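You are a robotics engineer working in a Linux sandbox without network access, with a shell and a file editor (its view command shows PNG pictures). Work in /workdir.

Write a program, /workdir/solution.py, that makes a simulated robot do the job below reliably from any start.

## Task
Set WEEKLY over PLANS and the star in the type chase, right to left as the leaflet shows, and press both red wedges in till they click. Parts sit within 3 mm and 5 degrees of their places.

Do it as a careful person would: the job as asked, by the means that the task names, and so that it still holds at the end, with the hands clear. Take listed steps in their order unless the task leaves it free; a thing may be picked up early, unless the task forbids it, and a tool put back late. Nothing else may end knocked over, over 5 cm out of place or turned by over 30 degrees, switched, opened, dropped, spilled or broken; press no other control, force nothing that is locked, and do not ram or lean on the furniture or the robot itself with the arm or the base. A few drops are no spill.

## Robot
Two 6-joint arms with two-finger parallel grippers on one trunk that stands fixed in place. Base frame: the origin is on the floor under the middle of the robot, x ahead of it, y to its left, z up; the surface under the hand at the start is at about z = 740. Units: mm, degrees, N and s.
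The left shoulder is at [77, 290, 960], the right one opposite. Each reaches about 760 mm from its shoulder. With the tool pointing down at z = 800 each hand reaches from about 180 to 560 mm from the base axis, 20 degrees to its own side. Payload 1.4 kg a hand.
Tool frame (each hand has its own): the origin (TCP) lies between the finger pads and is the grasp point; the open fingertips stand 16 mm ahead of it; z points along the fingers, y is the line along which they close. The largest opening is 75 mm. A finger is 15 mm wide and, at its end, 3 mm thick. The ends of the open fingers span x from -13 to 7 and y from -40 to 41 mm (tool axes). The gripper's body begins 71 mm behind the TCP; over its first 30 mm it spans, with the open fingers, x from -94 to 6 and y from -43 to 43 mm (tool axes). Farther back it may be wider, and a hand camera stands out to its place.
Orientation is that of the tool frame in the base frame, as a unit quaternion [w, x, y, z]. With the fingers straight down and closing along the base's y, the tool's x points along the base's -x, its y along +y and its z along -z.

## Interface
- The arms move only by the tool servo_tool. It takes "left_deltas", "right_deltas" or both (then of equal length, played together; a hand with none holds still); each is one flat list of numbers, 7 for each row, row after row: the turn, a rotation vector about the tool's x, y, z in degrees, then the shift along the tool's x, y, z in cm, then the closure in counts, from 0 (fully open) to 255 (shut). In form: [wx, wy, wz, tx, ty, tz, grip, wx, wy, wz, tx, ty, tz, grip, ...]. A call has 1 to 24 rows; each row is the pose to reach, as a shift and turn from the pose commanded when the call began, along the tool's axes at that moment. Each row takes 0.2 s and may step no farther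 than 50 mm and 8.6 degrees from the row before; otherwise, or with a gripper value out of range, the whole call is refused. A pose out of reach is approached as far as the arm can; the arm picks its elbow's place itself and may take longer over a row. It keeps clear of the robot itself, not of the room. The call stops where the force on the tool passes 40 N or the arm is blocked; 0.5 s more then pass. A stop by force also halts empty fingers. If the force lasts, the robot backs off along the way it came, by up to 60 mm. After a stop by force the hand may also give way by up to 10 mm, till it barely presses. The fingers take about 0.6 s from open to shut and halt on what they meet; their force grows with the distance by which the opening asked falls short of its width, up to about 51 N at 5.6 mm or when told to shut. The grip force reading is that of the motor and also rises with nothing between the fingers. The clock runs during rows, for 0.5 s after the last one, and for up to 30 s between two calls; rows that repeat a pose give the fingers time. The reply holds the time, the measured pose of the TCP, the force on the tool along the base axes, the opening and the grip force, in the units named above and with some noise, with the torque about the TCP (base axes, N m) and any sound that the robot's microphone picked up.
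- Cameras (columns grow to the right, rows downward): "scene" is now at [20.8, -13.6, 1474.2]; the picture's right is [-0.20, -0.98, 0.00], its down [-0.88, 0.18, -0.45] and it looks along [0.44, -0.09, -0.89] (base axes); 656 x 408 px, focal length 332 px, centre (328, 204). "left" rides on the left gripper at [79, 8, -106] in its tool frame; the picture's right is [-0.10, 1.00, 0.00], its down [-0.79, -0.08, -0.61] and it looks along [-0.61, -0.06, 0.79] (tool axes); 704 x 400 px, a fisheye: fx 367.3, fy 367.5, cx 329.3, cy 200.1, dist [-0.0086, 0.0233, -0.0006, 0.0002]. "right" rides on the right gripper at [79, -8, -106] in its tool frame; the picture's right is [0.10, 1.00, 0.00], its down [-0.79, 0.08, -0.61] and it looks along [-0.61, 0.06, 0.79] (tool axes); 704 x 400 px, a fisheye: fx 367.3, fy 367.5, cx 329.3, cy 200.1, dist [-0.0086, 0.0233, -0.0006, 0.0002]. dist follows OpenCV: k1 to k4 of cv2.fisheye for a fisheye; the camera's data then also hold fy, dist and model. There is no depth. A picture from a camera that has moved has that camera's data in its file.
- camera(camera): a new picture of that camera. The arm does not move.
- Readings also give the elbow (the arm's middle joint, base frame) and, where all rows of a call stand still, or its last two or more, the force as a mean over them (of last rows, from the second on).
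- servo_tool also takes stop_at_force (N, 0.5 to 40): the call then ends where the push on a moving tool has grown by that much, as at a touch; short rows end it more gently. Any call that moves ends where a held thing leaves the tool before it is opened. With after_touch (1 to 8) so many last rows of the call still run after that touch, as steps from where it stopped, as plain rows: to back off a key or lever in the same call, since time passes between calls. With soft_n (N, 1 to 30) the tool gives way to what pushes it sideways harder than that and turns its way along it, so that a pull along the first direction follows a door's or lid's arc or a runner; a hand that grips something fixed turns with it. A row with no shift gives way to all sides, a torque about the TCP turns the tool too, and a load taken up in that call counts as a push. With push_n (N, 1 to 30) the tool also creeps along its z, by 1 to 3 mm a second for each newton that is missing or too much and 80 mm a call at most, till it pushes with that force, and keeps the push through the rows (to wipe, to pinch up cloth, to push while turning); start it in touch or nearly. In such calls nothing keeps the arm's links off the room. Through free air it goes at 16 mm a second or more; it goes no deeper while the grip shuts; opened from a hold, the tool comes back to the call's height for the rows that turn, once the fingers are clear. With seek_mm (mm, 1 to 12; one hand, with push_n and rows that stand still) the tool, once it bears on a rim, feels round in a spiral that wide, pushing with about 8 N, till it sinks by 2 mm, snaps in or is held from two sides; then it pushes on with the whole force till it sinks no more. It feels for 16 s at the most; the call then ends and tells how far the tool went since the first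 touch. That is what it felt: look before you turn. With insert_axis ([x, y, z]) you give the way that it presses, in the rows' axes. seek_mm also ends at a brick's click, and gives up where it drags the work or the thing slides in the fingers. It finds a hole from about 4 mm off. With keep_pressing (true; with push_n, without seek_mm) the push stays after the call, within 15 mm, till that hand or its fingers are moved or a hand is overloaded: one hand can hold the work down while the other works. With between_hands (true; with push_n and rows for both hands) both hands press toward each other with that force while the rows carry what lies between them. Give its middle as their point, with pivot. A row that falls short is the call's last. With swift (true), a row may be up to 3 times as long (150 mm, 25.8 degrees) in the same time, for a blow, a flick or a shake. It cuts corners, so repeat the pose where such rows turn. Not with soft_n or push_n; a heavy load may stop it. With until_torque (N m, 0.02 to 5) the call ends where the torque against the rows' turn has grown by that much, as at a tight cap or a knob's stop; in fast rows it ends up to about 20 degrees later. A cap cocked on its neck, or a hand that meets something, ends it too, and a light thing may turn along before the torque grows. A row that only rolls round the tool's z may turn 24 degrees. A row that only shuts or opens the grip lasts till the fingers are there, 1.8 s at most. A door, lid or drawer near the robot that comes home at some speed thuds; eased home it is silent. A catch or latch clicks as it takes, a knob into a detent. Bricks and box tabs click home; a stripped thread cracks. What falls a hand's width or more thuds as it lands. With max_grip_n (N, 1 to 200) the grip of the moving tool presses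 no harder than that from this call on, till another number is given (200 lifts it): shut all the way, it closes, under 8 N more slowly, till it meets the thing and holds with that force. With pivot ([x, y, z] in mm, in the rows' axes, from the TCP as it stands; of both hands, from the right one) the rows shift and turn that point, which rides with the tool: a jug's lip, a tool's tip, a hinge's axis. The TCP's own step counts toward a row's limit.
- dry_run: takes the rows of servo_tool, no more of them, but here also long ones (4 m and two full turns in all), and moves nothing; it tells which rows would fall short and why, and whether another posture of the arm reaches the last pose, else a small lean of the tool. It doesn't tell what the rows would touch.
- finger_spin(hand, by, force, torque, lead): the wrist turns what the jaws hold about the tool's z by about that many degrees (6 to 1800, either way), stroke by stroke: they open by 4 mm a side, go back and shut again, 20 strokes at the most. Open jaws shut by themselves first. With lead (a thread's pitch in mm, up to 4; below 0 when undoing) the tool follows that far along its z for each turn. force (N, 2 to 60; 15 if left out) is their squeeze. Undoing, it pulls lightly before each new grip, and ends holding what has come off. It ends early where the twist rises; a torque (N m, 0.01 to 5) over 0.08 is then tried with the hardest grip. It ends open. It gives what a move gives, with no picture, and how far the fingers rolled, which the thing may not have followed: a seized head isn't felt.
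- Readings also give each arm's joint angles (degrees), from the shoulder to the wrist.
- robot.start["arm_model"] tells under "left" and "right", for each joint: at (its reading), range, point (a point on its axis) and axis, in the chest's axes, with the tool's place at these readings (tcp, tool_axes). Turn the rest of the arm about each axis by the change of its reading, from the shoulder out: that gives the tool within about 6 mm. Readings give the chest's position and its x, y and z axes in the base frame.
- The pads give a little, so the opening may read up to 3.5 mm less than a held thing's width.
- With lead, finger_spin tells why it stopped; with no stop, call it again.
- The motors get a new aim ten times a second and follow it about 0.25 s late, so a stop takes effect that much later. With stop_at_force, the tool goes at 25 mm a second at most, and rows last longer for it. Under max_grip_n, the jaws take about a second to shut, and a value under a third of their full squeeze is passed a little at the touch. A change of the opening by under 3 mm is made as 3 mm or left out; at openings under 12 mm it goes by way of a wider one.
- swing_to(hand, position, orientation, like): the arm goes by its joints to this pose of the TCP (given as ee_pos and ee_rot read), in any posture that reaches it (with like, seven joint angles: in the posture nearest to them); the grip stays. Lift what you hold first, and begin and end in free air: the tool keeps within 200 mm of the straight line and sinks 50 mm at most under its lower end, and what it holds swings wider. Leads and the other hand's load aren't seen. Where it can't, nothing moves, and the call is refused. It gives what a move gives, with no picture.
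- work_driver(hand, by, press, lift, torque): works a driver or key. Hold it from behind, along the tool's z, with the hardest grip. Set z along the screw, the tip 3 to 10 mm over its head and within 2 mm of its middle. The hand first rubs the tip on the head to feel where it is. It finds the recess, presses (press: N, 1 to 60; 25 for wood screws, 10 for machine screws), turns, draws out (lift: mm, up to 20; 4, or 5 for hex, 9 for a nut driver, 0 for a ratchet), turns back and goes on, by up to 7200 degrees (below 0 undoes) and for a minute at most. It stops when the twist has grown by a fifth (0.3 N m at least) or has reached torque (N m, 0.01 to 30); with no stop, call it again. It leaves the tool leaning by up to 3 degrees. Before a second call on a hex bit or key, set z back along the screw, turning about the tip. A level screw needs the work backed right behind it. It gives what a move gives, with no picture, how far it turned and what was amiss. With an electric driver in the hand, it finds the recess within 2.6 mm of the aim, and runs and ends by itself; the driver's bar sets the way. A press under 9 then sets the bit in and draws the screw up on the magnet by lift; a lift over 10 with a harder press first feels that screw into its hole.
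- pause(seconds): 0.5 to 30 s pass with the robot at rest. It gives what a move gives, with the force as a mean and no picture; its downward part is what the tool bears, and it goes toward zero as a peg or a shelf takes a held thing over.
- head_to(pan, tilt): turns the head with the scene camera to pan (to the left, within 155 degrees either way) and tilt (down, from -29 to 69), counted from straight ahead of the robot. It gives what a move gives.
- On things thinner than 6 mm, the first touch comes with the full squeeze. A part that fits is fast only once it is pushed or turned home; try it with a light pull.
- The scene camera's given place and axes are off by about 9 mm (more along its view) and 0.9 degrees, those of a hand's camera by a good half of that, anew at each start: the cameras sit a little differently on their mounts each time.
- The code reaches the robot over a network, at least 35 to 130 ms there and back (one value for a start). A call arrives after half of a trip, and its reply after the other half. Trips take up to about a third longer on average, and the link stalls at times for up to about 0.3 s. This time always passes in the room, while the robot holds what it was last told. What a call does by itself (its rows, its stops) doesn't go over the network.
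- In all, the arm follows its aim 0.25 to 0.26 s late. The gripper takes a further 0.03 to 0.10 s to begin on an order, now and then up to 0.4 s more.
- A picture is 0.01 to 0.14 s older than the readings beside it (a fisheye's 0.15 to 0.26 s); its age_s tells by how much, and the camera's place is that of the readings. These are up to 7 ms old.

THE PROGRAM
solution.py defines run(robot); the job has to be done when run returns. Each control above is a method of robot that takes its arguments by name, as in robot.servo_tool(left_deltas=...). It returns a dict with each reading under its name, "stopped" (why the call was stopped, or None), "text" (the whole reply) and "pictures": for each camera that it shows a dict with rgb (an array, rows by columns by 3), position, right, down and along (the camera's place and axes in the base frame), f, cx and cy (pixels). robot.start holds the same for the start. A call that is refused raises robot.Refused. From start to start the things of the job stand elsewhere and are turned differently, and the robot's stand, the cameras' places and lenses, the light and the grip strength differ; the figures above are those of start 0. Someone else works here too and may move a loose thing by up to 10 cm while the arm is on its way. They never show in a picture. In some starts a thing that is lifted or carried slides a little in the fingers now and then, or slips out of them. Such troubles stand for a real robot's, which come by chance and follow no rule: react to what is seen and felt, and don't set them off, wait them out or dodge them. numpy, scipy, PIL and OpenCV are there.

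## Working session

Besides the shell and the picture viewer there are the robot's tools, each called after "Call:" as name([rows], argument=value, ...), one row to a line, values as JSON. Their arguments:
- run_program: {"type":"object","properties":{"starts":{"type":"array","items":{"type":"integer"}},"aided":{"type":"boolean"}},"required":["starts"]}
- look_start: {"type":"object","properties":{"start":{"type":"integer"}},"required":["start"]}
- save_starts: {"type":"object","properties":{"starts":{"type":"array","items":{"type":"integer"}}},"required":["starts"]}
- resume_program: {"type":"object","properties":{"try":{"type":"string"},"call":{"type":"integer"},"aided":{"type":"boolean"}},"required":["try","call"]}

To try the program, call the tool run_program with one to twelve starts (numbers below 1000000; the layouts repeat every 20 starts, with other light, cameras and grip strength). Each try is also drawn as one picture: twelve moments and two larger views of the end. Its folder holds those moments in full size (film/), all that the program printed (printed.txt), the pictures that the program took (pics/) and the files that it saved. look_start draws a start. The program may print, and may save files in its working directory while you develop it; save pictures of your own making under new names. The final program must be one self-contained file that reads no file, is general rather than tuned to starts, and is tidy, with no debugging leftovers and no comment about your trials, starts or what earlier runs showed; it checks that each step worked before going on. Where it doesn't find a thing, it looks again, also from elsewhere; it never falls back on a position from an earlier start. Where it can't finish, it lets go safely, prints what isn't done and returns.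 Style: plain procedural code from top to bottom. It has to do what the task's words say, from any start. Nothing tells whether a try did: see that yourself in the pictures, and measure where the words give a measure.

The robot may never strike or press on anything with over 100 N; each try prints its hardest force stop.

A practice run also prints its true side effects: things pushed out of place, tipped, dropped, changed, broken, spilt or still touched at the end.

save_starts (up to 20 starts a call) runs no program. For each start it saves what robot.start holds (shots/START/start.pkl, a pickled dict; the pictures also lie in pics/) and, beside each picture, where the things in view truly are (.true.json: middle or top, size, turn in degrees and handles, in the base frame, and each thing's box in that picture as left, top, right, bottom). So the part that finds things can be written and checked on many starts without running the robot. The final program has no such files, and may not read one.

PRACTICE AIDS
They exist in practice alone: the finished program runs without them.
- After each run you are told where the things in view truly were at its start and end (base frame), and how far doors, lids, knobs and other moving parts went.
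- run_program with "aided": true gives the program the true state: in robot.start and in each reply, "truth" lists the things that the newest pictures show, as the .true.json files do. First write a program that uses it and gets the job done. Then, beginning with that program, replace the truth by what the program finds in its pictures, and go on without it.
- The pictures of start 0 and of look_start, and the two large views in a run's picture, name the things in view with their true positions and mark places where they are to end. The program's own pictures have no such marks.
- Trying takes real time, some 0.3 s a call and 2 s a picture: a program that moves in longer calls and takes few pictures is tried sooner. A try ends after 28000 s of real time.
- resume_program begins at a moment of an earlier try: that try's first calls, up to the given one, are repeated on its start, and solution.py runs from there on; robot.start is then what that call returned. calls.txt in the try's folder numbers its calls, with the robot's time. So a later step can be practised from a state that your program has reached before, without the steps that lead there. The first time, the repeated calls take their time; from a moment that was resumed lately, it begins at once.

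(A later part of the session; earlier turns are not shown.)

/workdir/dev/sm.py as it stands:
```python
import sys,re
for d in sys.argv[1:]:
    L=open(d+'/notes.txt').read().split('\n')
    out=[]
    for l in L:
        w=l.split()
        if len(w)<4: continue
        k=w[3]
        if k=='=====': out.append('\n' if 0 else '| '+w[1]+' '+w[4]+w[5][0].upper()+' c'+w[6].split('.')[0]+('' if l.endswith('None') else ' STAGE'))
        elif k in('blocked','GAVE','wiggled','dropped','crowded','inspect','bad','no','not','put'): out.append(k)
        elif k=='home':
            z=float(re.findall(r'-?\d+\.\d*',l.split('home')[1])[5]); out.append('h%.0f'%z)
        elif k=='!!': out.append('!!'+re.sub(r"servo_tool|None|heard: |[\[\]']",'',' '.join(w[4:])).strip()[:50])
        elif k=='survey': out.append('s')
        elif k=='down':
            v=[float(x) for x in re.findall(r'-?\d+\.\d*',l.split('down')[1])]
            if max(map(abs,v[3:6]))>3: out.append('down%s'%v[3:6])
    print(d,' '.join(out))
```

Call:
run_program(starts=[41,42,43,44,45,49,51,52,53,54,55,56], aided=true)

```text
start 41: the program ran to its end; ended at 779 s after 403 calls; force stops 0; side effects: none; picture: runs/019_start41/film.png
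truly, at the start (base frame, mm): type chase middle [389.0, -29.0, 750.0], turned -55.0 degrees; letter w type block middle [331.0, 335.0, 758.0], turned -27.0 degrees; letter e type block middle [445.0, -384.0, 758.0], turned 150.0 degrees; letter e type block middle [434.0, 385.0, 758.0], turned 119.0 degrees; letter k type block middle [310.0, -370.0, 758.0], turned -78.0 degrees; letter l type block middle [237.0, -214.0, 758.0], turned 97.0 degrees; letter y type block middle [333.0, 174.0, 758.0], turned 97.0 degrees; letter p type block middle [398.0, 340.0, 758.0], turned 21.0 degrees; letter l type block middle [309.0, -317.0, 758.0], turned 8.0 degrees; letter a type block middle [354.0, -344.0, 758.0], turned 121.0 degrees; letter n type block middle [357.0, 245.0, 758.0], turned -25.0 degrees; letter s type block middle [393.0, -275.0, 758.0], turned 40.0 degrees; star type block middle [353.0, 383.0, 758.0], turned -36.0 degrees; locking wedge middle [266.0, 233.0, 756.0], turned 163.0 degrees; locking wedge middle [221.0, 206.0, 756.0], turned 141.0 degrees; letter r type block middle [267.0, -367.0, 758.0], turned -86.0 degrees
truly, at the end (base frame, mm): type chase middle [388.0, -29.0, 750.0], turned -56.0 degrees; letter w type block middle [444.0, -65.0, 762.0], turned -56.0 degrees; letter e type block middle [430.0, -44.0, 762.0], turned -56.0 degrees; letter e type block middle [419.0, -29.0, 762.0], turned -56.0 degrees; letter k type block middle [407.0, -11.0, 762.0], turned -56.0 degrees; letter l type block middle [393.0, -82.0, 762.0], turned -56.0 degrees; letter y type block middle [384.0, 22.0, 762.0], turned -56.0 degrees; letter p type block middle [404.0, -98.0, 762.0], turned -56.0 degrees; letter l type block middle [396.0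, 6.0, 762.0], turned -56.0 degrees; letter a type block middle [381.0, -64.0, 762.0], turned -56.0 degrees; letter n type block middle [367.0, -45.0, 762.0], turned -56.0 degrees; letter s type block middle [355.0, -28.0, 762.0], turned -56.0 degrees; star type block middle [343.0, -9.0, 762.0], turned -55.0 degrees; locking wedge middle [373.0, 40.0, 761.0], turned 124.0 degrees; locking wedge middle [330.0, 10.0, 761.0], turned 124.0 degrees; letter t type block middle [271.0, 357.0, 758.0], turned -97.0 degrees
Both lines are set and locked.

start 42: the program ran to its end; ended at 1122 s after 585 calls; force stops 1, the hardest at 40 N; side effects: none; picture: runs/019_start42/film.png
truly, at the start (base frame, mm): type chase middle [349.0, -45.0, 750.0], turned -110.0 degrees; letter w type block middle [372.0, 280.0, 758.0], turned -113.0 degrees; letter e type block middle [378.0, -411.0, 758.0], turned -77.0 degrees; letter e type block middle [313.0, 124.0, 758.0], turned -15.0 degrees; letter k type block middle [333.0, -325.0, 758.0], turned -23.0 degrees; letter l type block middle [449.0, -402.0, 758.0], turned 37.0 degrees; letter y type block middle [461.0, 210.0, 758.0], turned 7.0 degrees; letter p type block middle [454.0, 251.0, 758.0], turned 159.0 degrees; letter l type block middle [319.0, -416.0, 758.0], turned 113.0 degrees; letter a type block middle [439.0, -300.0, 758.0], turned -73.0 degrees; letter n type block middle [317.0, 291.0, 758.0], turned 77.0 degrees; letter s type block middle [234.0, -450.0, 758.0], turned 110.0 degrees; star type block middle [432.0, 332.0, 758.0], turned -54.0 degrees; locking wedge middle [279.0, 162.0, 756.0], turned -6.0 degrees; locking wedge middle [234.0, 133.0, 756.0], turned 31.0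 degrees; letter r type block middle [272.0, -428.0, 758.0], turned -80.0 degrees
truly, at the end (base frame, mm): type chase middle [348.0, -45.0, 750.0], turned -110.0 degrees; letter w type block middle [351.0, -110.0, 762.0], turned -110.0 degrees; letter e type block middle [367.0, -69.0, 762.0], turned -110.0 degrees; letter e type block middle [360.0, -88.0, 762.0], turned -110.0 degrees; letter k type block middle [374.0, -50.0, 762.0], turned -110.0 degrees; letter l type block middle [308.0, -78.0, 762.0], turned -110.0 degrees; letter y type block middle [388.0, -12.0, 762.0], turned -110.0 degrees; letter p type block middle [301.0, -96.0, 762.0], turned -110.0 degrees; letter l type block middle [381.0, -30.0, 762.0], turned -110.0 degrees; letter a type block middle [315.0, -59.0, 762.0], turned -110.0 degrees; letter n type block middle [324.0, -37.0, 762.0], turned -110.0 degrees; letter s type block middle [330.0, -17.0, 762.0], turned -110.0 degrees; star type block middle [339.0, 4.0, 762.0], turned -110.0 degrees; locking wedge middle [395.0, 8.0, 761.0], turned -110.0 degrees; locking wedge middle [347.0, 26.0, 761.0], turned 70.0 degrees; letter r type block middle [272.0, -428.0, 758.0], turned -80.0 degrees
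Both lines are set and locked.

start 43: the program ran to its end; ended at 1305 s after 626 calls; force stops 0; side effects: none; picture: runs/019_start43/film.png
truly, at the start (base frame, mm): type chase middle [278.0, 25.0, 750.0], turned 55.0 degrees; letter w type block middle [317.0, 431.0, 758.0], turned 62.0 degrees; letter e type block middle [382.0, -230.0, 758.0], turned 84.0 degrees; letter e type block middle [289.0, 227.0, 758.0], turned 116.0 degrees; letter k type block middle [289.0, -297.0, 758.0], turned 142.0 degrees; letter l type block middle [400.0, -179.0, 758.0], turned -19.0 degrees; letter y type block middle [453.0, 376.0, 758.0], turned -129.0 degrees; letter p type block middle [465.0, 309.0, 758.0], turned 71.0 degrees; letter l type block middle [224.0, -193.0, 758.0], turned 45.0 degrees; letter a type block middle [335.0, -278.0, 758.0], turned -139.0 degrees; letter n type block middle [417.0, 324.0, 758.0], turned -67.0 degrees; letter s type block middle [276.0, -173.0, 758.0], turned -177.0 degrees; star type block middle [337.0, 309.0, 758.0], turned 6.0 degrees; locking wedge middle [291.0, 345.0, 756.0], turned -131.0 degrees; locking wedge middle [270.0, 264.0, 756.0], turned -86.0 degrees; first type tray middle [344.0, 340.0, 745.0], turned -86.0 degrees
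truly, at the end (base frame, mm): type chase middle [279.0, 24.0, 750.0], turned 55.0 degrees; letter w type block middle [292.0, 89.0, 762.0], turned 55.0 degrees; letter e type block middle [278.0, 69.0, 762.0], turned 55.0 degrees; letter e type block middle [267.0, 53.0, 762.0], turned 55.0 degrees; letter k type block middle [255.0, 36.0, 762.0], turned 55.0 degrees; letter l type block middle [243.0, 19.0, 762.0], turned 55.0 degrees; letter y type block middle [231.0, 2.0, 762.0], turned 55.0 degrees; letter p type block middle [337.0, 62.0, 762.0], turned 55.0 degrees; letter l type block middle [326.0, 47.0, 762.0], turned 55.0 degrees; letter a type block middle [314.0, 30.0, 762.0], turned 55.0 degrees; letter n type block middle [300.0, 10.0, 762.0], turned 55.0 degrees; letter s type block middle [276.0, -173.0, 758.0], turned -177.0 degrees; star type block middle [337.0, 309.0, 758.0], turned 6.0 degrees; locking wedge middle [291.0, 345.0, 756.0], turned -131.0 degrees; locking wedge middle [270.0, 264.0, 756.0], turned -86.0 degrees; letter t type block middle [262.0, 407.0, 758.0], turned -91.0 degrees
Stopped: the S of PLANS* could not be set.
Not done: the S of PLANS* is not seen in its place.
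Not done: the * of PLANS* is not seen in its place.
Not done: the wedge of WEEKLY is not seen in its place.
Not done: the wedge of PLANS* is not seen in its place.
Not done: 0 of the 2 wedges are locked.

start 44: the program ran to its end; ended at 951 s after 492 calls; force stops 0; side effects: none; picture: runs/019_start44/film.png
truly, at the start (base frame, mm): type chase middle [304.0, 50.0, 750.0], turned -28.0 degrees; letter w type block middle [468.0, 392.0, 758.0], turned -149.0 degrees; letter e type block middle [435.0, -375.0, 758.0], turned 82.0 degrees; letter e type block middle [252.0, 317.0, 758.0], turned -131.0 degrees; letter k type block middle [252.0, -278.0, 758.0], turned -6.0 degrees; letter l type block middle [395.0, -180.0, 758.0], turned 81.0 degrees; letter y type block middle [370.0, 234.0, 758.0], turned -124.0 degrees; letter p type block middle [457.0, 336.0, 758.0], turned -28.0 degrees; letter l type block middle [356.0, -349.0, 758.0], turned 162.0 degrees; letter a type block middle [453.0, -332.0, 758.0], turned 95.0 degrees; letter n type block middle [398.0, 276.0, 758.0], turned -165.0 degrees; letter s type block middle [318.0, -301.0, 758.0], turned 128.0 degrees; star type block middle [344.0, 351.0, 758.0], turned 176.0 degrees; locking wedge middle [300.0, 261.0, 756.0], turned -123.0 degrees; locking wedge middle [251.0, 220.0, 756.0], turned -177.0 degrees; letter r type block middle [256.0, -330.0, 758.0], turned -87.0 degrees
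truly, at the end (base frame, mm): type chase middle [304.0, 50.0, 750.0], turned -28.0 degrees; letter w type block middle [369.0, 44.0, 762.0], turned -28.0 degrees; letter e type block middle [348.0, 56.0, 762.0], turned -28.0 degrees; letter e type block middle [331.0, 65.0, 762.0], turned -28.0 degrees; letter k type block middle [312.0, 75.0, 762.0], turned -28.0 degrees; letter l type block middle [332.0, 5.0, 762.0], turned -28.0 degrees; letter y type block middle [276.0, 94.0, 762.0], turned -29.0 degrees; letter p type block middle [349.0, -4.0, 762.0], turned -28.0 degrees; letter l type block middle [294.0, 85.0, 762.0], turned -28.0 degrees; letter a type block middle [314.0, 16.0, 762.0], turned -28.0 degrees; letter n type block middle [293.0, 26.0, 762.0], turned 152.0 degrees; letter s type block middle [274.0, 36.0, 762.0], turned -28.0 degrees; star type block middle [254.0, 47.0, 762.0], turned -28.0 degrees; locking wedge middle [258.0, 104.0, 761.0], turned 152.0 degrees; locking wedge middle [234.0, 58.0, 761.0], turned 152.0 degrees; letter t type block middle [275.0, 388.0, 758.0], turned -101.0 degrees
Not done: the wedge of PLANS* is not seen in its place.

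start 45: the program ran to its end; ended at 878 s after 452 calls; force stops 0; side effects: none; picture: runs/019_start45/film.png
truly, at the start (base frame, mm): type chase middle [402.0, -39.0, 750.0], turned 173.0 degrees; letter w type block middle [300.0, 256.0, 758.0], turned 31.0 degrees; letter e type block middle [497.0, -321.0, 758.0], turned -126.0 degrees; letter e type block middle [474.0, 315.0, 758.0], turned -115.0 degrees; letter k type block middle [351.0, -452.0, 758.0], turned -1.0 degrees; letter l type block middle [424.0, -472.0, 758.0], turned 141.0 degrees; letter y type block middle [402.0, 171.0, 758.0], turned -115.0 degrees; letter p type block middle [378.0, 242.0, 758.0], turned -116.0 degrees; letter l type block middle [299.0, -257.0, 758.0], turned -71.0 degrees; letter a type block middle [450.0, -412.0, 758.0], turned 5.0 degrees; letter n type block middle [470.0, 147.0, 758.0], turned 16.0 degrees; letter s type block middle [260.0, -422.0, 758.0], turned 148.0 degrees; star type block middle [460.0, 101.0, 758.0], turned -144.0 degrees; locking wedge middle [320.0, 185.0, 756.0], turned 75.0 degrees; locking wedge middle [306.0, 123.0, 756.0], turned 129.0 degrees; letter m type block middle [377.0, -293.0, 758.0], turned -90.0 degrees
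truly, at the end (base frame, mm): type chase middle [402.0, -39.0, 750.0], turned 173.0 degrees; letter w type block middle [339.0, -57.0, 762.0], turned 173.0 degrees; letter e type block middle [363.0, -60.0, 762.0], turned 173.0 degrees; letter e type block middle [383.0, -63.0, 762.0], turned 173.0 degrees; letter k type block middle [404.0, -65.0, 762.0], turned 173.0 degrees; letter l type block middle [424.0, -68.0, 762.0], turned 173.0 degrees; letter y type block middle [444.0, -70.0, 762.0], turned 173.0 degrees; letter p type block middle [341.0, -5.0, 762.0], turned 173.0 degrees; letter l type block middle [360.0, -7.0, 762.0], turned 173.0 degrees; letter a type block middle [381.0, -10.0, 762.0], turned 173.0 degrees; letter n type block middle [405.0, -13.0, 762.0], turned -7.0 degrees; letter s type block middle [425.0, -15.0, 762.0], turned 173.0 degrees; star type block middle [448.0, -18.0, 762.0], turned 173.0 degrees; locking wedge middle [471.0, -21.0, 761.0], turned -7.0 degrees; locking wedge middle [464.0, -73.0, 761.0], turned -7.0 degrees; letter r type block middle [303.0, -439.0, 758.0], turned -84.0 degrees
Both lines are set and locked.

start 49: the program ran to its end; ended at 812 s after 425 calls; force stops 0; side effects: none; picture: runs/019_start49/film.png
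truly, at the start (base frame, mm): type chase middle [393.0, -19.0, 750.0], turned -34.0 degrees; letter w type block middle [448.0, 207.0, 758.0], turned -155.0 degrees; letter e type block middle [527.0, -359.0, 758.0], turned 46.0 degrees; letter e type block middle [470.0, 273.0, 758.0], turned -165.0 degrees; letter k type block middle [354.0, -311.0, 758.0], turned 152.0 degrees; letter l type block middle [395.0, -269.0, 758.0], turned 77.0 degrees; letter y type block middle [517.0, 382.0, 758.0], turned 113.0 degrees; letter p type block middle [338.0, 301.0, 758.0], turned 59.0 degrees; letter l type block middle [308.0, -341.0, 758.0], turned 0.0 degrees; letter a type block middle [389.0, -420.0, 758.0], turned -171.0 degrees; letter n type block middle [495.0, 321.0, 758.0], turned -139.0 degrees; letter s type block middle [451.0, -394.0, 758.0], turned -3.0 degrees; star type block middle [554.0, 251.0, 758.0], turned -145.0 degrees; locking wedge middle [295.0, 205.0, 750.0], turned 14.0 degrees; locking wedge middle [403.0, 198.0, 756.0], turned -39.0 degrees; letter r type block middle [348.0, -399.0, 758.0], turned -92.0 degrees
truly, at the end (base frame, mm): type chase middle [393.0, -19.0, 750.0], turned -34.0 degrees; letter w type block middle [457.0, -32.0, 762.0], turned -35.0 degrees; letter e type block middle [437.0, -19.0, 762.0], turned -35.0 degrees; letter e type block middle [421.0, -8.0, 762.0], turned -35.0 degrees; letter k type block middle [404.0, 4.0, 762.0], turned -35.0 degrees; letter l type block middle [387.0, 16.0, 762.0], turned -35.0 degrees; letter y type block middle [370.0, 27.0, 762.0], turned -35.0 degrees; letter p type block middle [431.0, -78.0, 762.0], turned -34.0 degrees; letter l type block middle [416.0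, -66.0, 762.0], turned -34.0 degrees; letter a type block middle [398.0, -55.0, 762.0], turned -34.0 degrees; letter n type block middle [379.0, -41.0, 762.0], turned 146.0 degrees; letter s type block middle [362.0, -29.0, 762.0], turned -34.0 degrees; star type block middle [343.0, -17.0, 762.0], turned -34.0 degrees; locking wedge middle [353.0, 39.0, 761.0], turned -34.0 degrees; locking wedge middle [324.0, -4.0, 761.0], turned -35.0 degrees; letter r type block middle [348.0, -399.0, 758.0], turned -92.0 degrees
Both lines are set and locked.

start 51: the program ran to its end; ended at 874 s after 447 calls; force stops 0; side effects: none; picture: runs/019_start51/film.png
truly, at the start (base frame, mm): type chase middle [382.0, 36.0, 750.0], turned -108.0 degrees; letter w type block middle [399.0, 359.0, 758.0], turned -151.0 degrees; letter e type block middle [455.0, -352.0, 758.0], turned -50.0 degrees; letter e type block middle [260.0, 405.0, 758.0], turned 170.0 degrees; letter k type block middle [515.0, -369.0, 758.0], turned 175.0 degrees; letter l type block middle [476.0, -257.0, 758.0], turned -58.0 degrees; letter y type block middle [250.0, 312.0, 758.0], turned 72.0 degrees; letter p type block middle [485.0, 425.0, 758.0], turned -10.0 degrees; letter l type block middle [411.0, -277.0, 758.0], turned -131.0 degrees; letter a type block middle [277.0, -264.0, 758.0], turned 18.0 degrees; letter n type block middle [485.0, 277.0, 758.0], turned -83.0 degrees; letter s type block middle [505.0, -192.0, 758.0], turned -101.0 degrees; star type block middle [361.0, 245.0, 758.0], turned 130.0 degrees; locking wedge middle [304.0, 317.0, 756.0], turned -128.0 degrees; locking wedge middle [315.0, 251.0, 756.0], turned 14.0 degrees; letter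 r type block middle [326.0, -351.0, 758.0], turned -80.0 degrees
truly, at the end (base frame, mm): type chase middle [381.0, 36.0, 750.0], turned -108.0 degrees; letter w type block middle [387.0, -29.0, 762.0], turned -108.0 degrees; letter e type block middle [401.0, 12.0, 762.0], turned -108.0 degrees; letter e type block middle [395.0, -6.0, 762.0], turned -108.0 degrees; letter k type block middle [407.0, 32.0, 762.0], turned -108.0 degrees; letter l type block middle [342.0, 1.0, 762.0], turned -108.0 degrees; letter y type block middle [419.0, 71.0, 762.0], turned -108.0 degrees; letter p type block middle [336.0, -18.0, 762.0], turned -108.0 degrees; letter l type block middle [413.0, 52.0, 762.0], turned -108.0 degrees; letter a type block middle [349.0, 21.0, 762.0], turned -108.0 degrees; letter n type block middle [356.0, 43.0, 762.0], turned -108.0 degrees; letter s type block middle [363.0, 63.0, 762.0], turned -108.0 degrees; star type block middle [369.0, 85.0, 762.0], turned -108.0 degrees; locking wedge middle [426.0, 90.0, 761.0], turned 72.0 degrees; locking wedge middle [377.0, 106.0, 761.0], turned -109.0 degrees; letter t type block middle [298.0, 415.0, 758.0], turned -97.0 degrees
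Both lines are set and locked.

start 52: the program ran to its end; ended at 994 s after 528 calls; force stops 0; side effects: none; picture: runs/019_start52/film.png
truly, at the start (base frame, mm): type chase middle [402.0, -83.0, 750.0], turned -173.0 degrees; letter w type block middle [429.0, 266.0, 758.0], turned 58.0 degrees; letter e type block middle [498.0, -373.0, 758.0], turned 32.0 degrees; letter e type block middle [509.0, 250.0, 758.0], turned -1.0 degrees; letter k type block middle [481.0, -308.0, 758.0], turned -118.0 degrees; letter l type block middle [329.0, -236.0, 758.0], turned 58.0 degrees; letter y type block middle [375.0, 139.0, 758.0], turned -147.0 degrees; letter p type block middle [364.0, 184.0, 758.0], turned 7.0 degrees; letter l type block middle [274.0, -281.0, 758.0], turned 153.0 degrees; letter a type block middle [401.0, -391.0, 758.0], turned -155.0 degrees; letter n type block middle [266.0, 239.0, 758.0], turned -2.0 degrees; letter s type block middle [280.0, -217.0, 758.0], turned -65.0 degrees; star type block middle [426.0, 191.0, 758.0], turned 145.0 degrees; locking wedge middle [269.0, 302.0, 756.0], turned -129.0 degrees; locking wedge middle [298.0, 150.0, 756.0], turned -116.0 degrees; letter m type block middle [374.0, -249.0, 758.0], turned -90.0 degrees
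truly, at the end (base frame, mm): type chase middle [402.0, -83.0, 750.0], turned -173.0 degrees; letter w type block middle [345.0, -116.0, 762.0], turned -173.0 degrees; letter e type block middle [369.0, -113.0, 762.0], turned -173.0 degrees; letter e type block middle [389.0, -110.0, 762.0], turned -173.0 degrees; letter k type block middle [409.0, -108.0, 762.0], turned -173.0 degrees; letter l type block middle [354.0, -62.0, 762.0], turned -173.0 degrees; letter y type block middle [450.0, -103.0, 762.0], turned -173.0 degrees; letter p type block middle [335.0, -65.0, 762.0], turned -173.0 degrees; letter l type block middle [430.0, -106.0, 762.0], turned -173.0 degrees; letter a type block middle [374.0, -60.0, 762.0], turned -173.0 degrees; letter n type block middle [398.0, -57.0, 762.0], turned 7.0 degrees; letter s type block middle [419.0, -54.0, 762.0], turned -173.0 degrees; star type block middle [441.0, -52.0, 762.0], turned -173.0 degrees; locking wedge middle [464.0, -49.0, 761.0], turned -173.0 degrees; locking wedge middle [470.0, -101.0, 761.0], turned -173.0 degrees; letter r type block middle [300.0, -395.0, 758.0], turned -84.0 degrees
Both lines are set and locked.

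start 53: the program ran to its end; ended at 992 s after 490 calls; force stops 0; side effects: none; picture: runs/019_start53/film.png
truly, at the start (base frame, mm): type chase middle [315.0, -48.0, 750.0], turned 111.0 degrees; letter w type block middle [322.0, 297.0, 758.0], turned 30.0 degrees; letter e type block middle [449.0, -390.0, 758.0], turned -76.0 degrees; letter e type block middle [362.0, 214.0, 758.0], turned 34.0 degrees; letter k type block middle [261.0, -318.0, 758.0], turned 72.0 degrees; letter l type block middle [341.0, -202.0, 752.0], turned -81.0 degrees; letter y type block middle [256.0, 331.0, 758.0], turned -86.0 degrees; letter p type block middle [437.0, 251.0, 758.0], turned -81.0 degrees; letter l type block middle [334.0, -406.0, 758.0], turned 46.0 degrees; letter a type block middle [393.0, -335.0, 758.0], turned -173.0 degrees; letter n type block middle [374.0, 166.0, 758.0], turned -35.0 degrees; letter s type block middle [302.0, -265.0, 758.0], turned -98.0 degrees; star type block middle [291.0, 246.0, 758.0], turned -29.0 degrees; locking wedge middle [239.0, 244.0, 756.0], turned -172.0 degrees; locking wedge middle [314.0, 139.0, 756.0], turned -49.0 degrees; letter t type block middle [266.0, 292.0, 758.0], turned -95.0 degrees
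truly, at the end (base frame, mm): type chase middle [315.0, -48.0, 750.0], turned 110.0 degrees; letter w type block middle [269.0, -1.0, 762.0], turned 110.0 degrees; letter e type block middle [278.0, -23.0, 762.0], turned 110.0 degrees; letter e type block middle [285.0, -42.0, 762.0], turned 111.0 degrees; letter k type block middle [292.0, -61.0, 762.0], turned 111.0 degrees; letter l type block middle [323.0, 4.0, 762.0], turned 110.0 degrees; letter y type block middle [306.0, -99.0, 762.0], turned 111.0 degrees; letter p type block middle [317.0, 22.0, 762.0], turned 110.0 degrees; letter l type block middle [300.0, -80.0, 762.0], turned 111.0 degrees; letter a type block middle [331.0, -16.0, 762.0], turned 110.0 degrees; letter n type block middle [339.0, -38.0, 762.0], turned -70.0 degrees; letter s type block middle [346.0, -58.0, 762.0], turned 110.0 degrees; star type block middle [354.0, -79.0, 762.0], turned 110.0 degrees; locking wedge middle [362.0, -100.0, 761.0], turned 111.0 degrees; locking wedge middle [314.0, -119.0, 761.0], turned -69.0 degrees; letter r type block middle [255.0, -428.0, 758.0], turned -91.0 degrees
Both lines are set and locked.

start 54: the program ran to its end; ended at 1039 s after 547 calls; force stops 0; side effects: none; picture: runs/019_start54/film.png
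truly, at the start (base frame, mm): type chase middle [447.0, -52.0, 750.0], turned 54.0 degrees; letter w type block middle [410.0, 309.0, 758.0], turned -102.0 degrees; letter e type block middle [538.0, -294.0, 758.0], turned -172.0 degrees; letter e type block middle [463.0, 205.0, 758.0], turned -163.0 degrees; letter k type block middle [536.0, -359.0, 758.0], turned 153.0 degrees; letter l type block middle [491.0, -262.0, 758.0], turned 97.0 degrees; letter y type block middle [559.0, 290.0, 758.0], turned 85.0 degrees; letter p type block middle [518.0, 327.0, 758.0], turned -121.0 degrees; letter l type block middle [406.0, -252.0, 758.0], turned 179.0 degrees; letter a type block middle [359.0, -316.0, 758.0], turned 178.0 degrees; letter n type block middle [367.0, 168.0, 758.0], turned -151.0 degrees; letter s type block middle [444.0, -451.0, 758.0], turned 151.0 degrees; star type block middle [455.0, 298.0, 758.0], turned 171.0 degrees; locking wedge middle [356.0, 251.0, 756.0], turned -95.0 degrees; locking wedge middle [318.0, 167.0, 756.0], turned 119.0 degrees; letter r type block middle [359.0, -420.0, 758.0], turned -90.0 degrees
truly, at the end (base frame, mm): type chase middle [445.0, -50.0, 750.0], turned 53.0 degrees; letter w type block middle [460.0, 14.0, 762.0], turned 53.0 degrees; letter e type block middle [434.0, -22.0, 762.0], turned 53.0 degrees; letter e type block middle [446.0, -6.0, 762.0], turned 53.0 degrees; letter k type block middle [422.0, -39.0, 762.0], turned 53.0 degrees; letter l type block middle [410.0, -55.0, 762.0], turned 53.0 degrees; letter y type block middle [398.0, -71.0, 762.0], turned 53.0 degrees; letter p type block middle [505.0, -14.0, 762.0], turned 53.0 degrees; letter l type block middle [493.0,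 -30.0, 762.0], turned 53.0 degrees; letter a type block middle [481.0, -46.0, 762.0], turned 53.0 degrees; letter n type block middle [467.0, -65.0, 762.0], turned -127.0 degrees; letter s type block middle [454.0, -82.0, 762.0], turned 53.0 degrees; star type block middle [441.0, -100.0, 762.0], turned 53.0 degrees; locking wedge middle [385.0, -87.0, 761.0], turned 54.0 degrees; locking wedge middle [427.0, -119.0, 761.0], turned 53.0 degrees; letter r type block middle [359.0, -420.0, 758.0], turned -90.0 degrees
Not done: the wedge of WEEKLY is not seen in its place.

start 55: the program ran to its end; ended at 990 s after 507 calls; force stops 0; side effects: none; picture: runs/019_start55/film.png
truly, at the start (base frame, mm): type chase middle [351.0, 15.0, 750.0], turned 177.0 degrees; letter w type block middle [338.0, 378.0, 758.0], turned 14.0 degrees; letter e type block middle [411.0, -247.0, 758.0], turned -118.0 degrees; letter e type block middle [415.0, 423.0, 758.0], turned -174.0 degrees; letter k type block middle [324.0, -287.0, 758.0], turned 110.0 degrees; letter l type block middle [391.0, -324.0, 758.0], turned 12.0 degrees; letter y type block middle [319.0, 266.0, 758.0], turned 37.0 degrees; letter p type block middle [437.0, 375.0, 758.0], turned 159.0 degrees; letter l type block middle [466.0, -226.0, 758.0], turned -145.0 degrees; letter a type block middle [443.0, -151.0, 758.0], turned -15.0 degrees; letter n type block middle [359.0, 223.0, 758.0], turned -170.0 degrees; letter s type block middle [233.0, -187.0, 758.0], turned -148.0 degrees; star type block middle [297.0, 219.0, 758.0], turned -62.0 degrees; locking wedge middle [238.0, 317.0, 756.0], turned 126.0 degrees; locking wedge middle [243.0, 217.0, 756.0], turned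 4.0 degrees; letter r type block middle [274.0, -304.0, 758.0], turned -86.0 degrees
truly, at the end (base frame, mm): type chase middle [384.0, 94.0, 750.0], turned 176.0 degrees; letter w type block middle [322.0, 73.0, 762.0], turned 176.0 degrees; letter e type block middle [366.0, 69.0, 762.0], turned 176.0 degrees; letter e type block middle [346.0, 71.0, 762.0], turned 176.0 degrees; letter k type block middle [387.0, 68.0, 762.0], turned 176.0 degrees; letter l type block middle [341.0, 123.0, 762.0], turned 176.0 degrees; letter y type block middle [427.0, 65.0, 762.0], turned 176.0 degrees; letter p type block middle [322.0, 125.0, 762.0], turned 176.0 degrees; letter l type block middle [407.0, 67.0, 762.0], turned 176.0 degrees; letter a type block middle [362.0, 122.0, 762.0], turned 176.0 degrees; letter n type block middle [385.0, 120.0, 762.0], turned 176.0 degrees; letter s type block middle [406.0, 118.0, 762.0], turned 176.0 degrees; star type block middle [428.0, 117.0, 762.0], turned 176.0 degrees; locking wedge middle [452.0, 115.0, 761.0], turned 176.0 degrees; locking wedge middle [448.0, 63.0, 761.0], turned -4.0 degrees; letter t type block middle [255.0, 387.0, 758.0], turned -88.0 degrees
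Both lines are set and locked.

start 56: the program ran to its end; ended at 904 s after 468 calls; force stops 0; side effects: none; picture: runs/019_start56/film.png
truly, at the start (base frame, mm): type chase middle [352.0, -5.0, 750.0], turned 28.0 degrees; letter w type block middle [362.0, 340.0, 758.0], turned -160.0 degrees; letter e type block middle [449.0, -304.0, 758.0], turned 179.0 degrees; letter e type block middle [331.0, 390.0, 758.0], turned -162.0 degrees; letter k type block middle [245.0, -219.0, 758.0], turned 35.0 degrees; letter l type block middle [394.0, -305.0, 758.0], turned 121.0 degrees; letter y type block middle [375.0, 237.0, 758.0], turned -118.0 degrees; letter p type block middle [461.0, 370.0, 758.0], turned 178.0 degrees; letter l type block middle [328.0, -401.0, 758.0], turned -115.0 degrees; letter a type block middle [215.0, -334.0, 758.0], turned 68.0 degrees; letter n type block middle [409.0, 349.0, 758.0], turned -113.0 degrees; letter s type block middle [303.0, -267.0, 758.0], turned 41.0 degrees; star type block middle [446.0, 225.0, 758.0], turned 159.0 degrees; locking wedge middle [275.0, 253.0, 756.0], turned 53.0 degrees; locking wedge middle [274.0, 180.0, 756.0], turned -76.0 degrees; letter r type block middle [252.0, -363.0, 758.0], turned -93.0 degrees
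truly, at the end (base frame, mm): type chase middle [352.0, -4.0, 750.0], turned 27.0 degrees; letter w type block middle [394.0, 47.0, 762.0], turned 28.0 degrees; letter e type block middle [355.0, 27.0, 762.0], turned 28.0 degrees; letter e type block middle [372.0, 36.0, 762.0], turned 28.0 degrees; letter k type block middle [336.0, 17.0, 762.0], turned 28.0 degrees; letter l type block middle [404.0, -6.0, 762.0], turned 27.0 degrees; letter y type block middle [300.0, -1.0, 762.0], turned 28.0 degrees; letter p type block middle [422.0, 3.0, 762.0], turned 27.0 degrees; letter l type block middle [318.0, 8.0, 762.0], turned 28.0 degrees; letter a type block middle [386.0, -16.0, 762.0], turned 27.0 degrees; letter n type block middle [365.0, -27.0, 762.0], turned 27.0 degrees; letter s type block middle [346.0, -37.0, 762.0], turned 27.0 degrees; star type block middle [326.0, -47.0, 762.0], turned 27.0 degrees; locking wedge middle [282.0, -11.0, 761.0], turned 28.0 degrees; locking wedge middle [306.0, -57.0, 761.0], turned 27.0 degrees; letter r type block middle [252.0, -363.0, 758.0], turned -93.0 degrees
Both lines are set and locked.
```

```bash
cd /workdir; python3 dev/sm.py runs/019_start* | sed 's/runs.019_//; s/ h-\?[0-3] / /g; s/inspect/i/g; s/ c[0-4] / /g; s/STAGE put/SP/g; s/!!snap/K/g; s/| #[0-9]* /|/g'
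```

```text
start41 s s s s s s s |WL |ER |EL |KR |LR |YR |PL |LR c8 crowded |LR c9 crowded |LR c9 SP |LR |AR |NL |SR |*L i i |wedgeL K i |wedgeL K
start42 s s s s s s s |WL |ER |ER |KR c8 SP |KR |LR |YL |PL c7 SP |PL |LR c9 SP |LL h4 |AR |NL bad put |NL |SR |*L put |*L put |*L put |*L put |*L i i |wedgeL K i i |wedgeR K !!stopped in row 1 (right hand): the force on the to !!stops so far: 1, the hardest at 40 N !!stops so far: 1, the hardest at 40 N !!swing_to  stops so far: 1, the hardest at 40 N !!stops so far: 1, the hardest at 40 N !!stops so far: 1, the hardest at 40 N !!stops so far: 1, the hardest at 40 N
start43 s s s s s s |WL |EL not |ER c13 SP |ER s s s |EL |KR c8 SP |KR |LR |YL c5 |PL |LL c6 s |LL |AR c8 SP |AR |NL |SL c7 !!"left hand out of reach, approached as far as the  down[-1.8, -0.9, -7.4] s |SL c7 !!"left hand out of reach, approached as far as the  down[0.4, -0.3, -3.7] s |SL c7 !!"left hand out of reach, approached as far as the  down[-2.4, 0.2, -7.5] s |SL c7 !!"left hand out of reach, approached as far as the  down[0.1, 1.5, -6.3] s |SL c7 !!"left hand out of reach, approached as far as the  down[0.7, 1.9, -3.1] s |SL c7 !!"left hand out of reach, approached as far as the  down[-1.8, 0.4, -6.5] s |SL c7 !!"left hand out of reach, approached as far as the  down[-3.5, -3.0, -10.8] s |SL c7 !!"left hand out of reach, approached as far as the  down[-1.2, -1.6, -8.7] s |SL c7 !!"left hand out of reach, approached as far as the  down[-1.1, -0.7, -6.1] s |SL c7 !!"left hand out of reach, approached as far as the  down[1.5, 4.0, -2.1] s |SL c7 !!"left hand out of reach, approached as far as the  down[-0.8, -0.9, -7.0] s |SL c7 !!"left hand out of reach, approached as far as the  down[-1.1, 0.4, -7.2] s |SL c7 !!"left hand out of reach, approached as far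 as the  down[-1.9, -1.5, -9.2] s |SL c7 !!"left hand out of reach, approached as far as the  down[-1.2, -1.0, -7.5] s |SL c7 !!"left hand out of reach, approached as far as the  down[-1.8, -2.7, -8.9] s |SL c7 !!"left hand out of reach, approached as far as the  down[-1.7, 1.0, -7.1] s |SL c7 !!"left hand out of reach, approached as far as the  down[-1.6, -1.1, -9.2] s |SL c7 !!"left hand out of reach, approached as far as the  down[-3.2, -3.9, -10.0] GAVE
start44 s s s s s s |WL c7 SP |WL |ER |EL c8 SP |EL |KR |LR |YL |PL |LR |AR |NL put |NL put |NR |SR |*L c8 SP |*L i |wedgeL K i i |wedgeL K
start45 s s s s s s |WL c7 SP |WL |ER not |ER |EL |KR c7 SP |KR |LR |YL |PL |LR |AR c8 SP |AR |NL |SR |*L i i |wedgeR K i |wedgeL K
start49 s s s s s s |WL c8 SP |WR |ER |EL c9 SP |ER |KR |LR |YL |PL |LR |AR |NL |SR |*L c9 SP |*L i |wedgeL K i |wedgeL K
start51 s s s s s s s s s s s s s |WL |EL |ER c8 SP |ER |KR |LR |YL |PL |LR |AR c8 SP |AL |NL |SR |*L i |wedgeL K i |wedgeL K
start52 s s s s s s s s s s s s s |WL c8 SP |WR |ER c8 SP |ER |EL c8 SP |ER |KR |LR |YR down[-7.0, 2.2, -3.0] s |YR |PL c7 SP |PL |LR c8 SP |LR |AR |NL |SR |*L i |wedgeL c9 SP i |wedgeR K i |wedgeR K
start53 s s s s s s s s s s s |WL c7 SP |WL |ER |ER c6 |KR |LR bad put |LR |YL |PL |LR |AR |NL |SR |*L c8 SP |*L i |wedgeL c9 SP i i |wedgeR K i |wedgeR K
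start54 s s s s s s s s s s |WL |EL |ER c8 SP |EL |KR c8 SP |KR |LR h7 |YL |PL c9 SP |PR |LR c9 SP |LR |AR c9 SP |AR |NR |SR c8 STAGE not s |SR c9 SP |SR |*L c8 SP |*R i |wedgeL K !!"left hand out of reach, approached as far as the  i i |wedgeR K
start55 s s s s s s s s s s |WL c7 SP |WL |EL |ER |KR |LR |YL c8 SP |YL |PL |LR c8 SP |LL |AR c9 SP |AL |NL |SL |*R i i |wedgeL K i i |wedgeL down[-2.3, 2.7, -3.2] s i i |wedgeL K
start56 s s s s s s s s |WL |EL |ER c7 SP |ER |KR |LR |YL |PL |LR c8 SP |LR bad put |LR |AR c10 SP |AR |NL |SR s s s s s s |*L i |wedgeL K i |wedgeL K
```

```bash
cd /workdir; wc -l src/*.py; cat src/mk.sh; ls runs | tail -30
```

```text
   69 src/dbg.py
  295 src/p1.py
  326 src/p2.py
  196 src/p3.py
  315 src/p4.py
  157 src/p5.py
  457 src/p6.py
   69 src/x1.py
   30 src/x2.py
   43 src/x3.py
   45 src/x4.py
   25 src/x5.py
    2 src/x6.py
 2029 total
cd /workdir/src; cat p[0-9].py dbg.py $1 > ../solution.py; python3 -m pyflakes ../solution.py 2>/dev/null | head; python3 -c "import ast;ast.parse(open('../solution.py').read())"
010_start1
010_start10
011_start10
012_start10
013_start10
014_start0
014_start10
014_start18
014_start7
015_start10
015_start18
015_start24
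015_start25
015_start26
015_start28
016_start28
017_start28
018_start28
019_start41
019_start42
019_start43
019_start44
019_start45
019_start49
019_start51
019_start52
019_start53
019_start54
019_start55
019_start56
```

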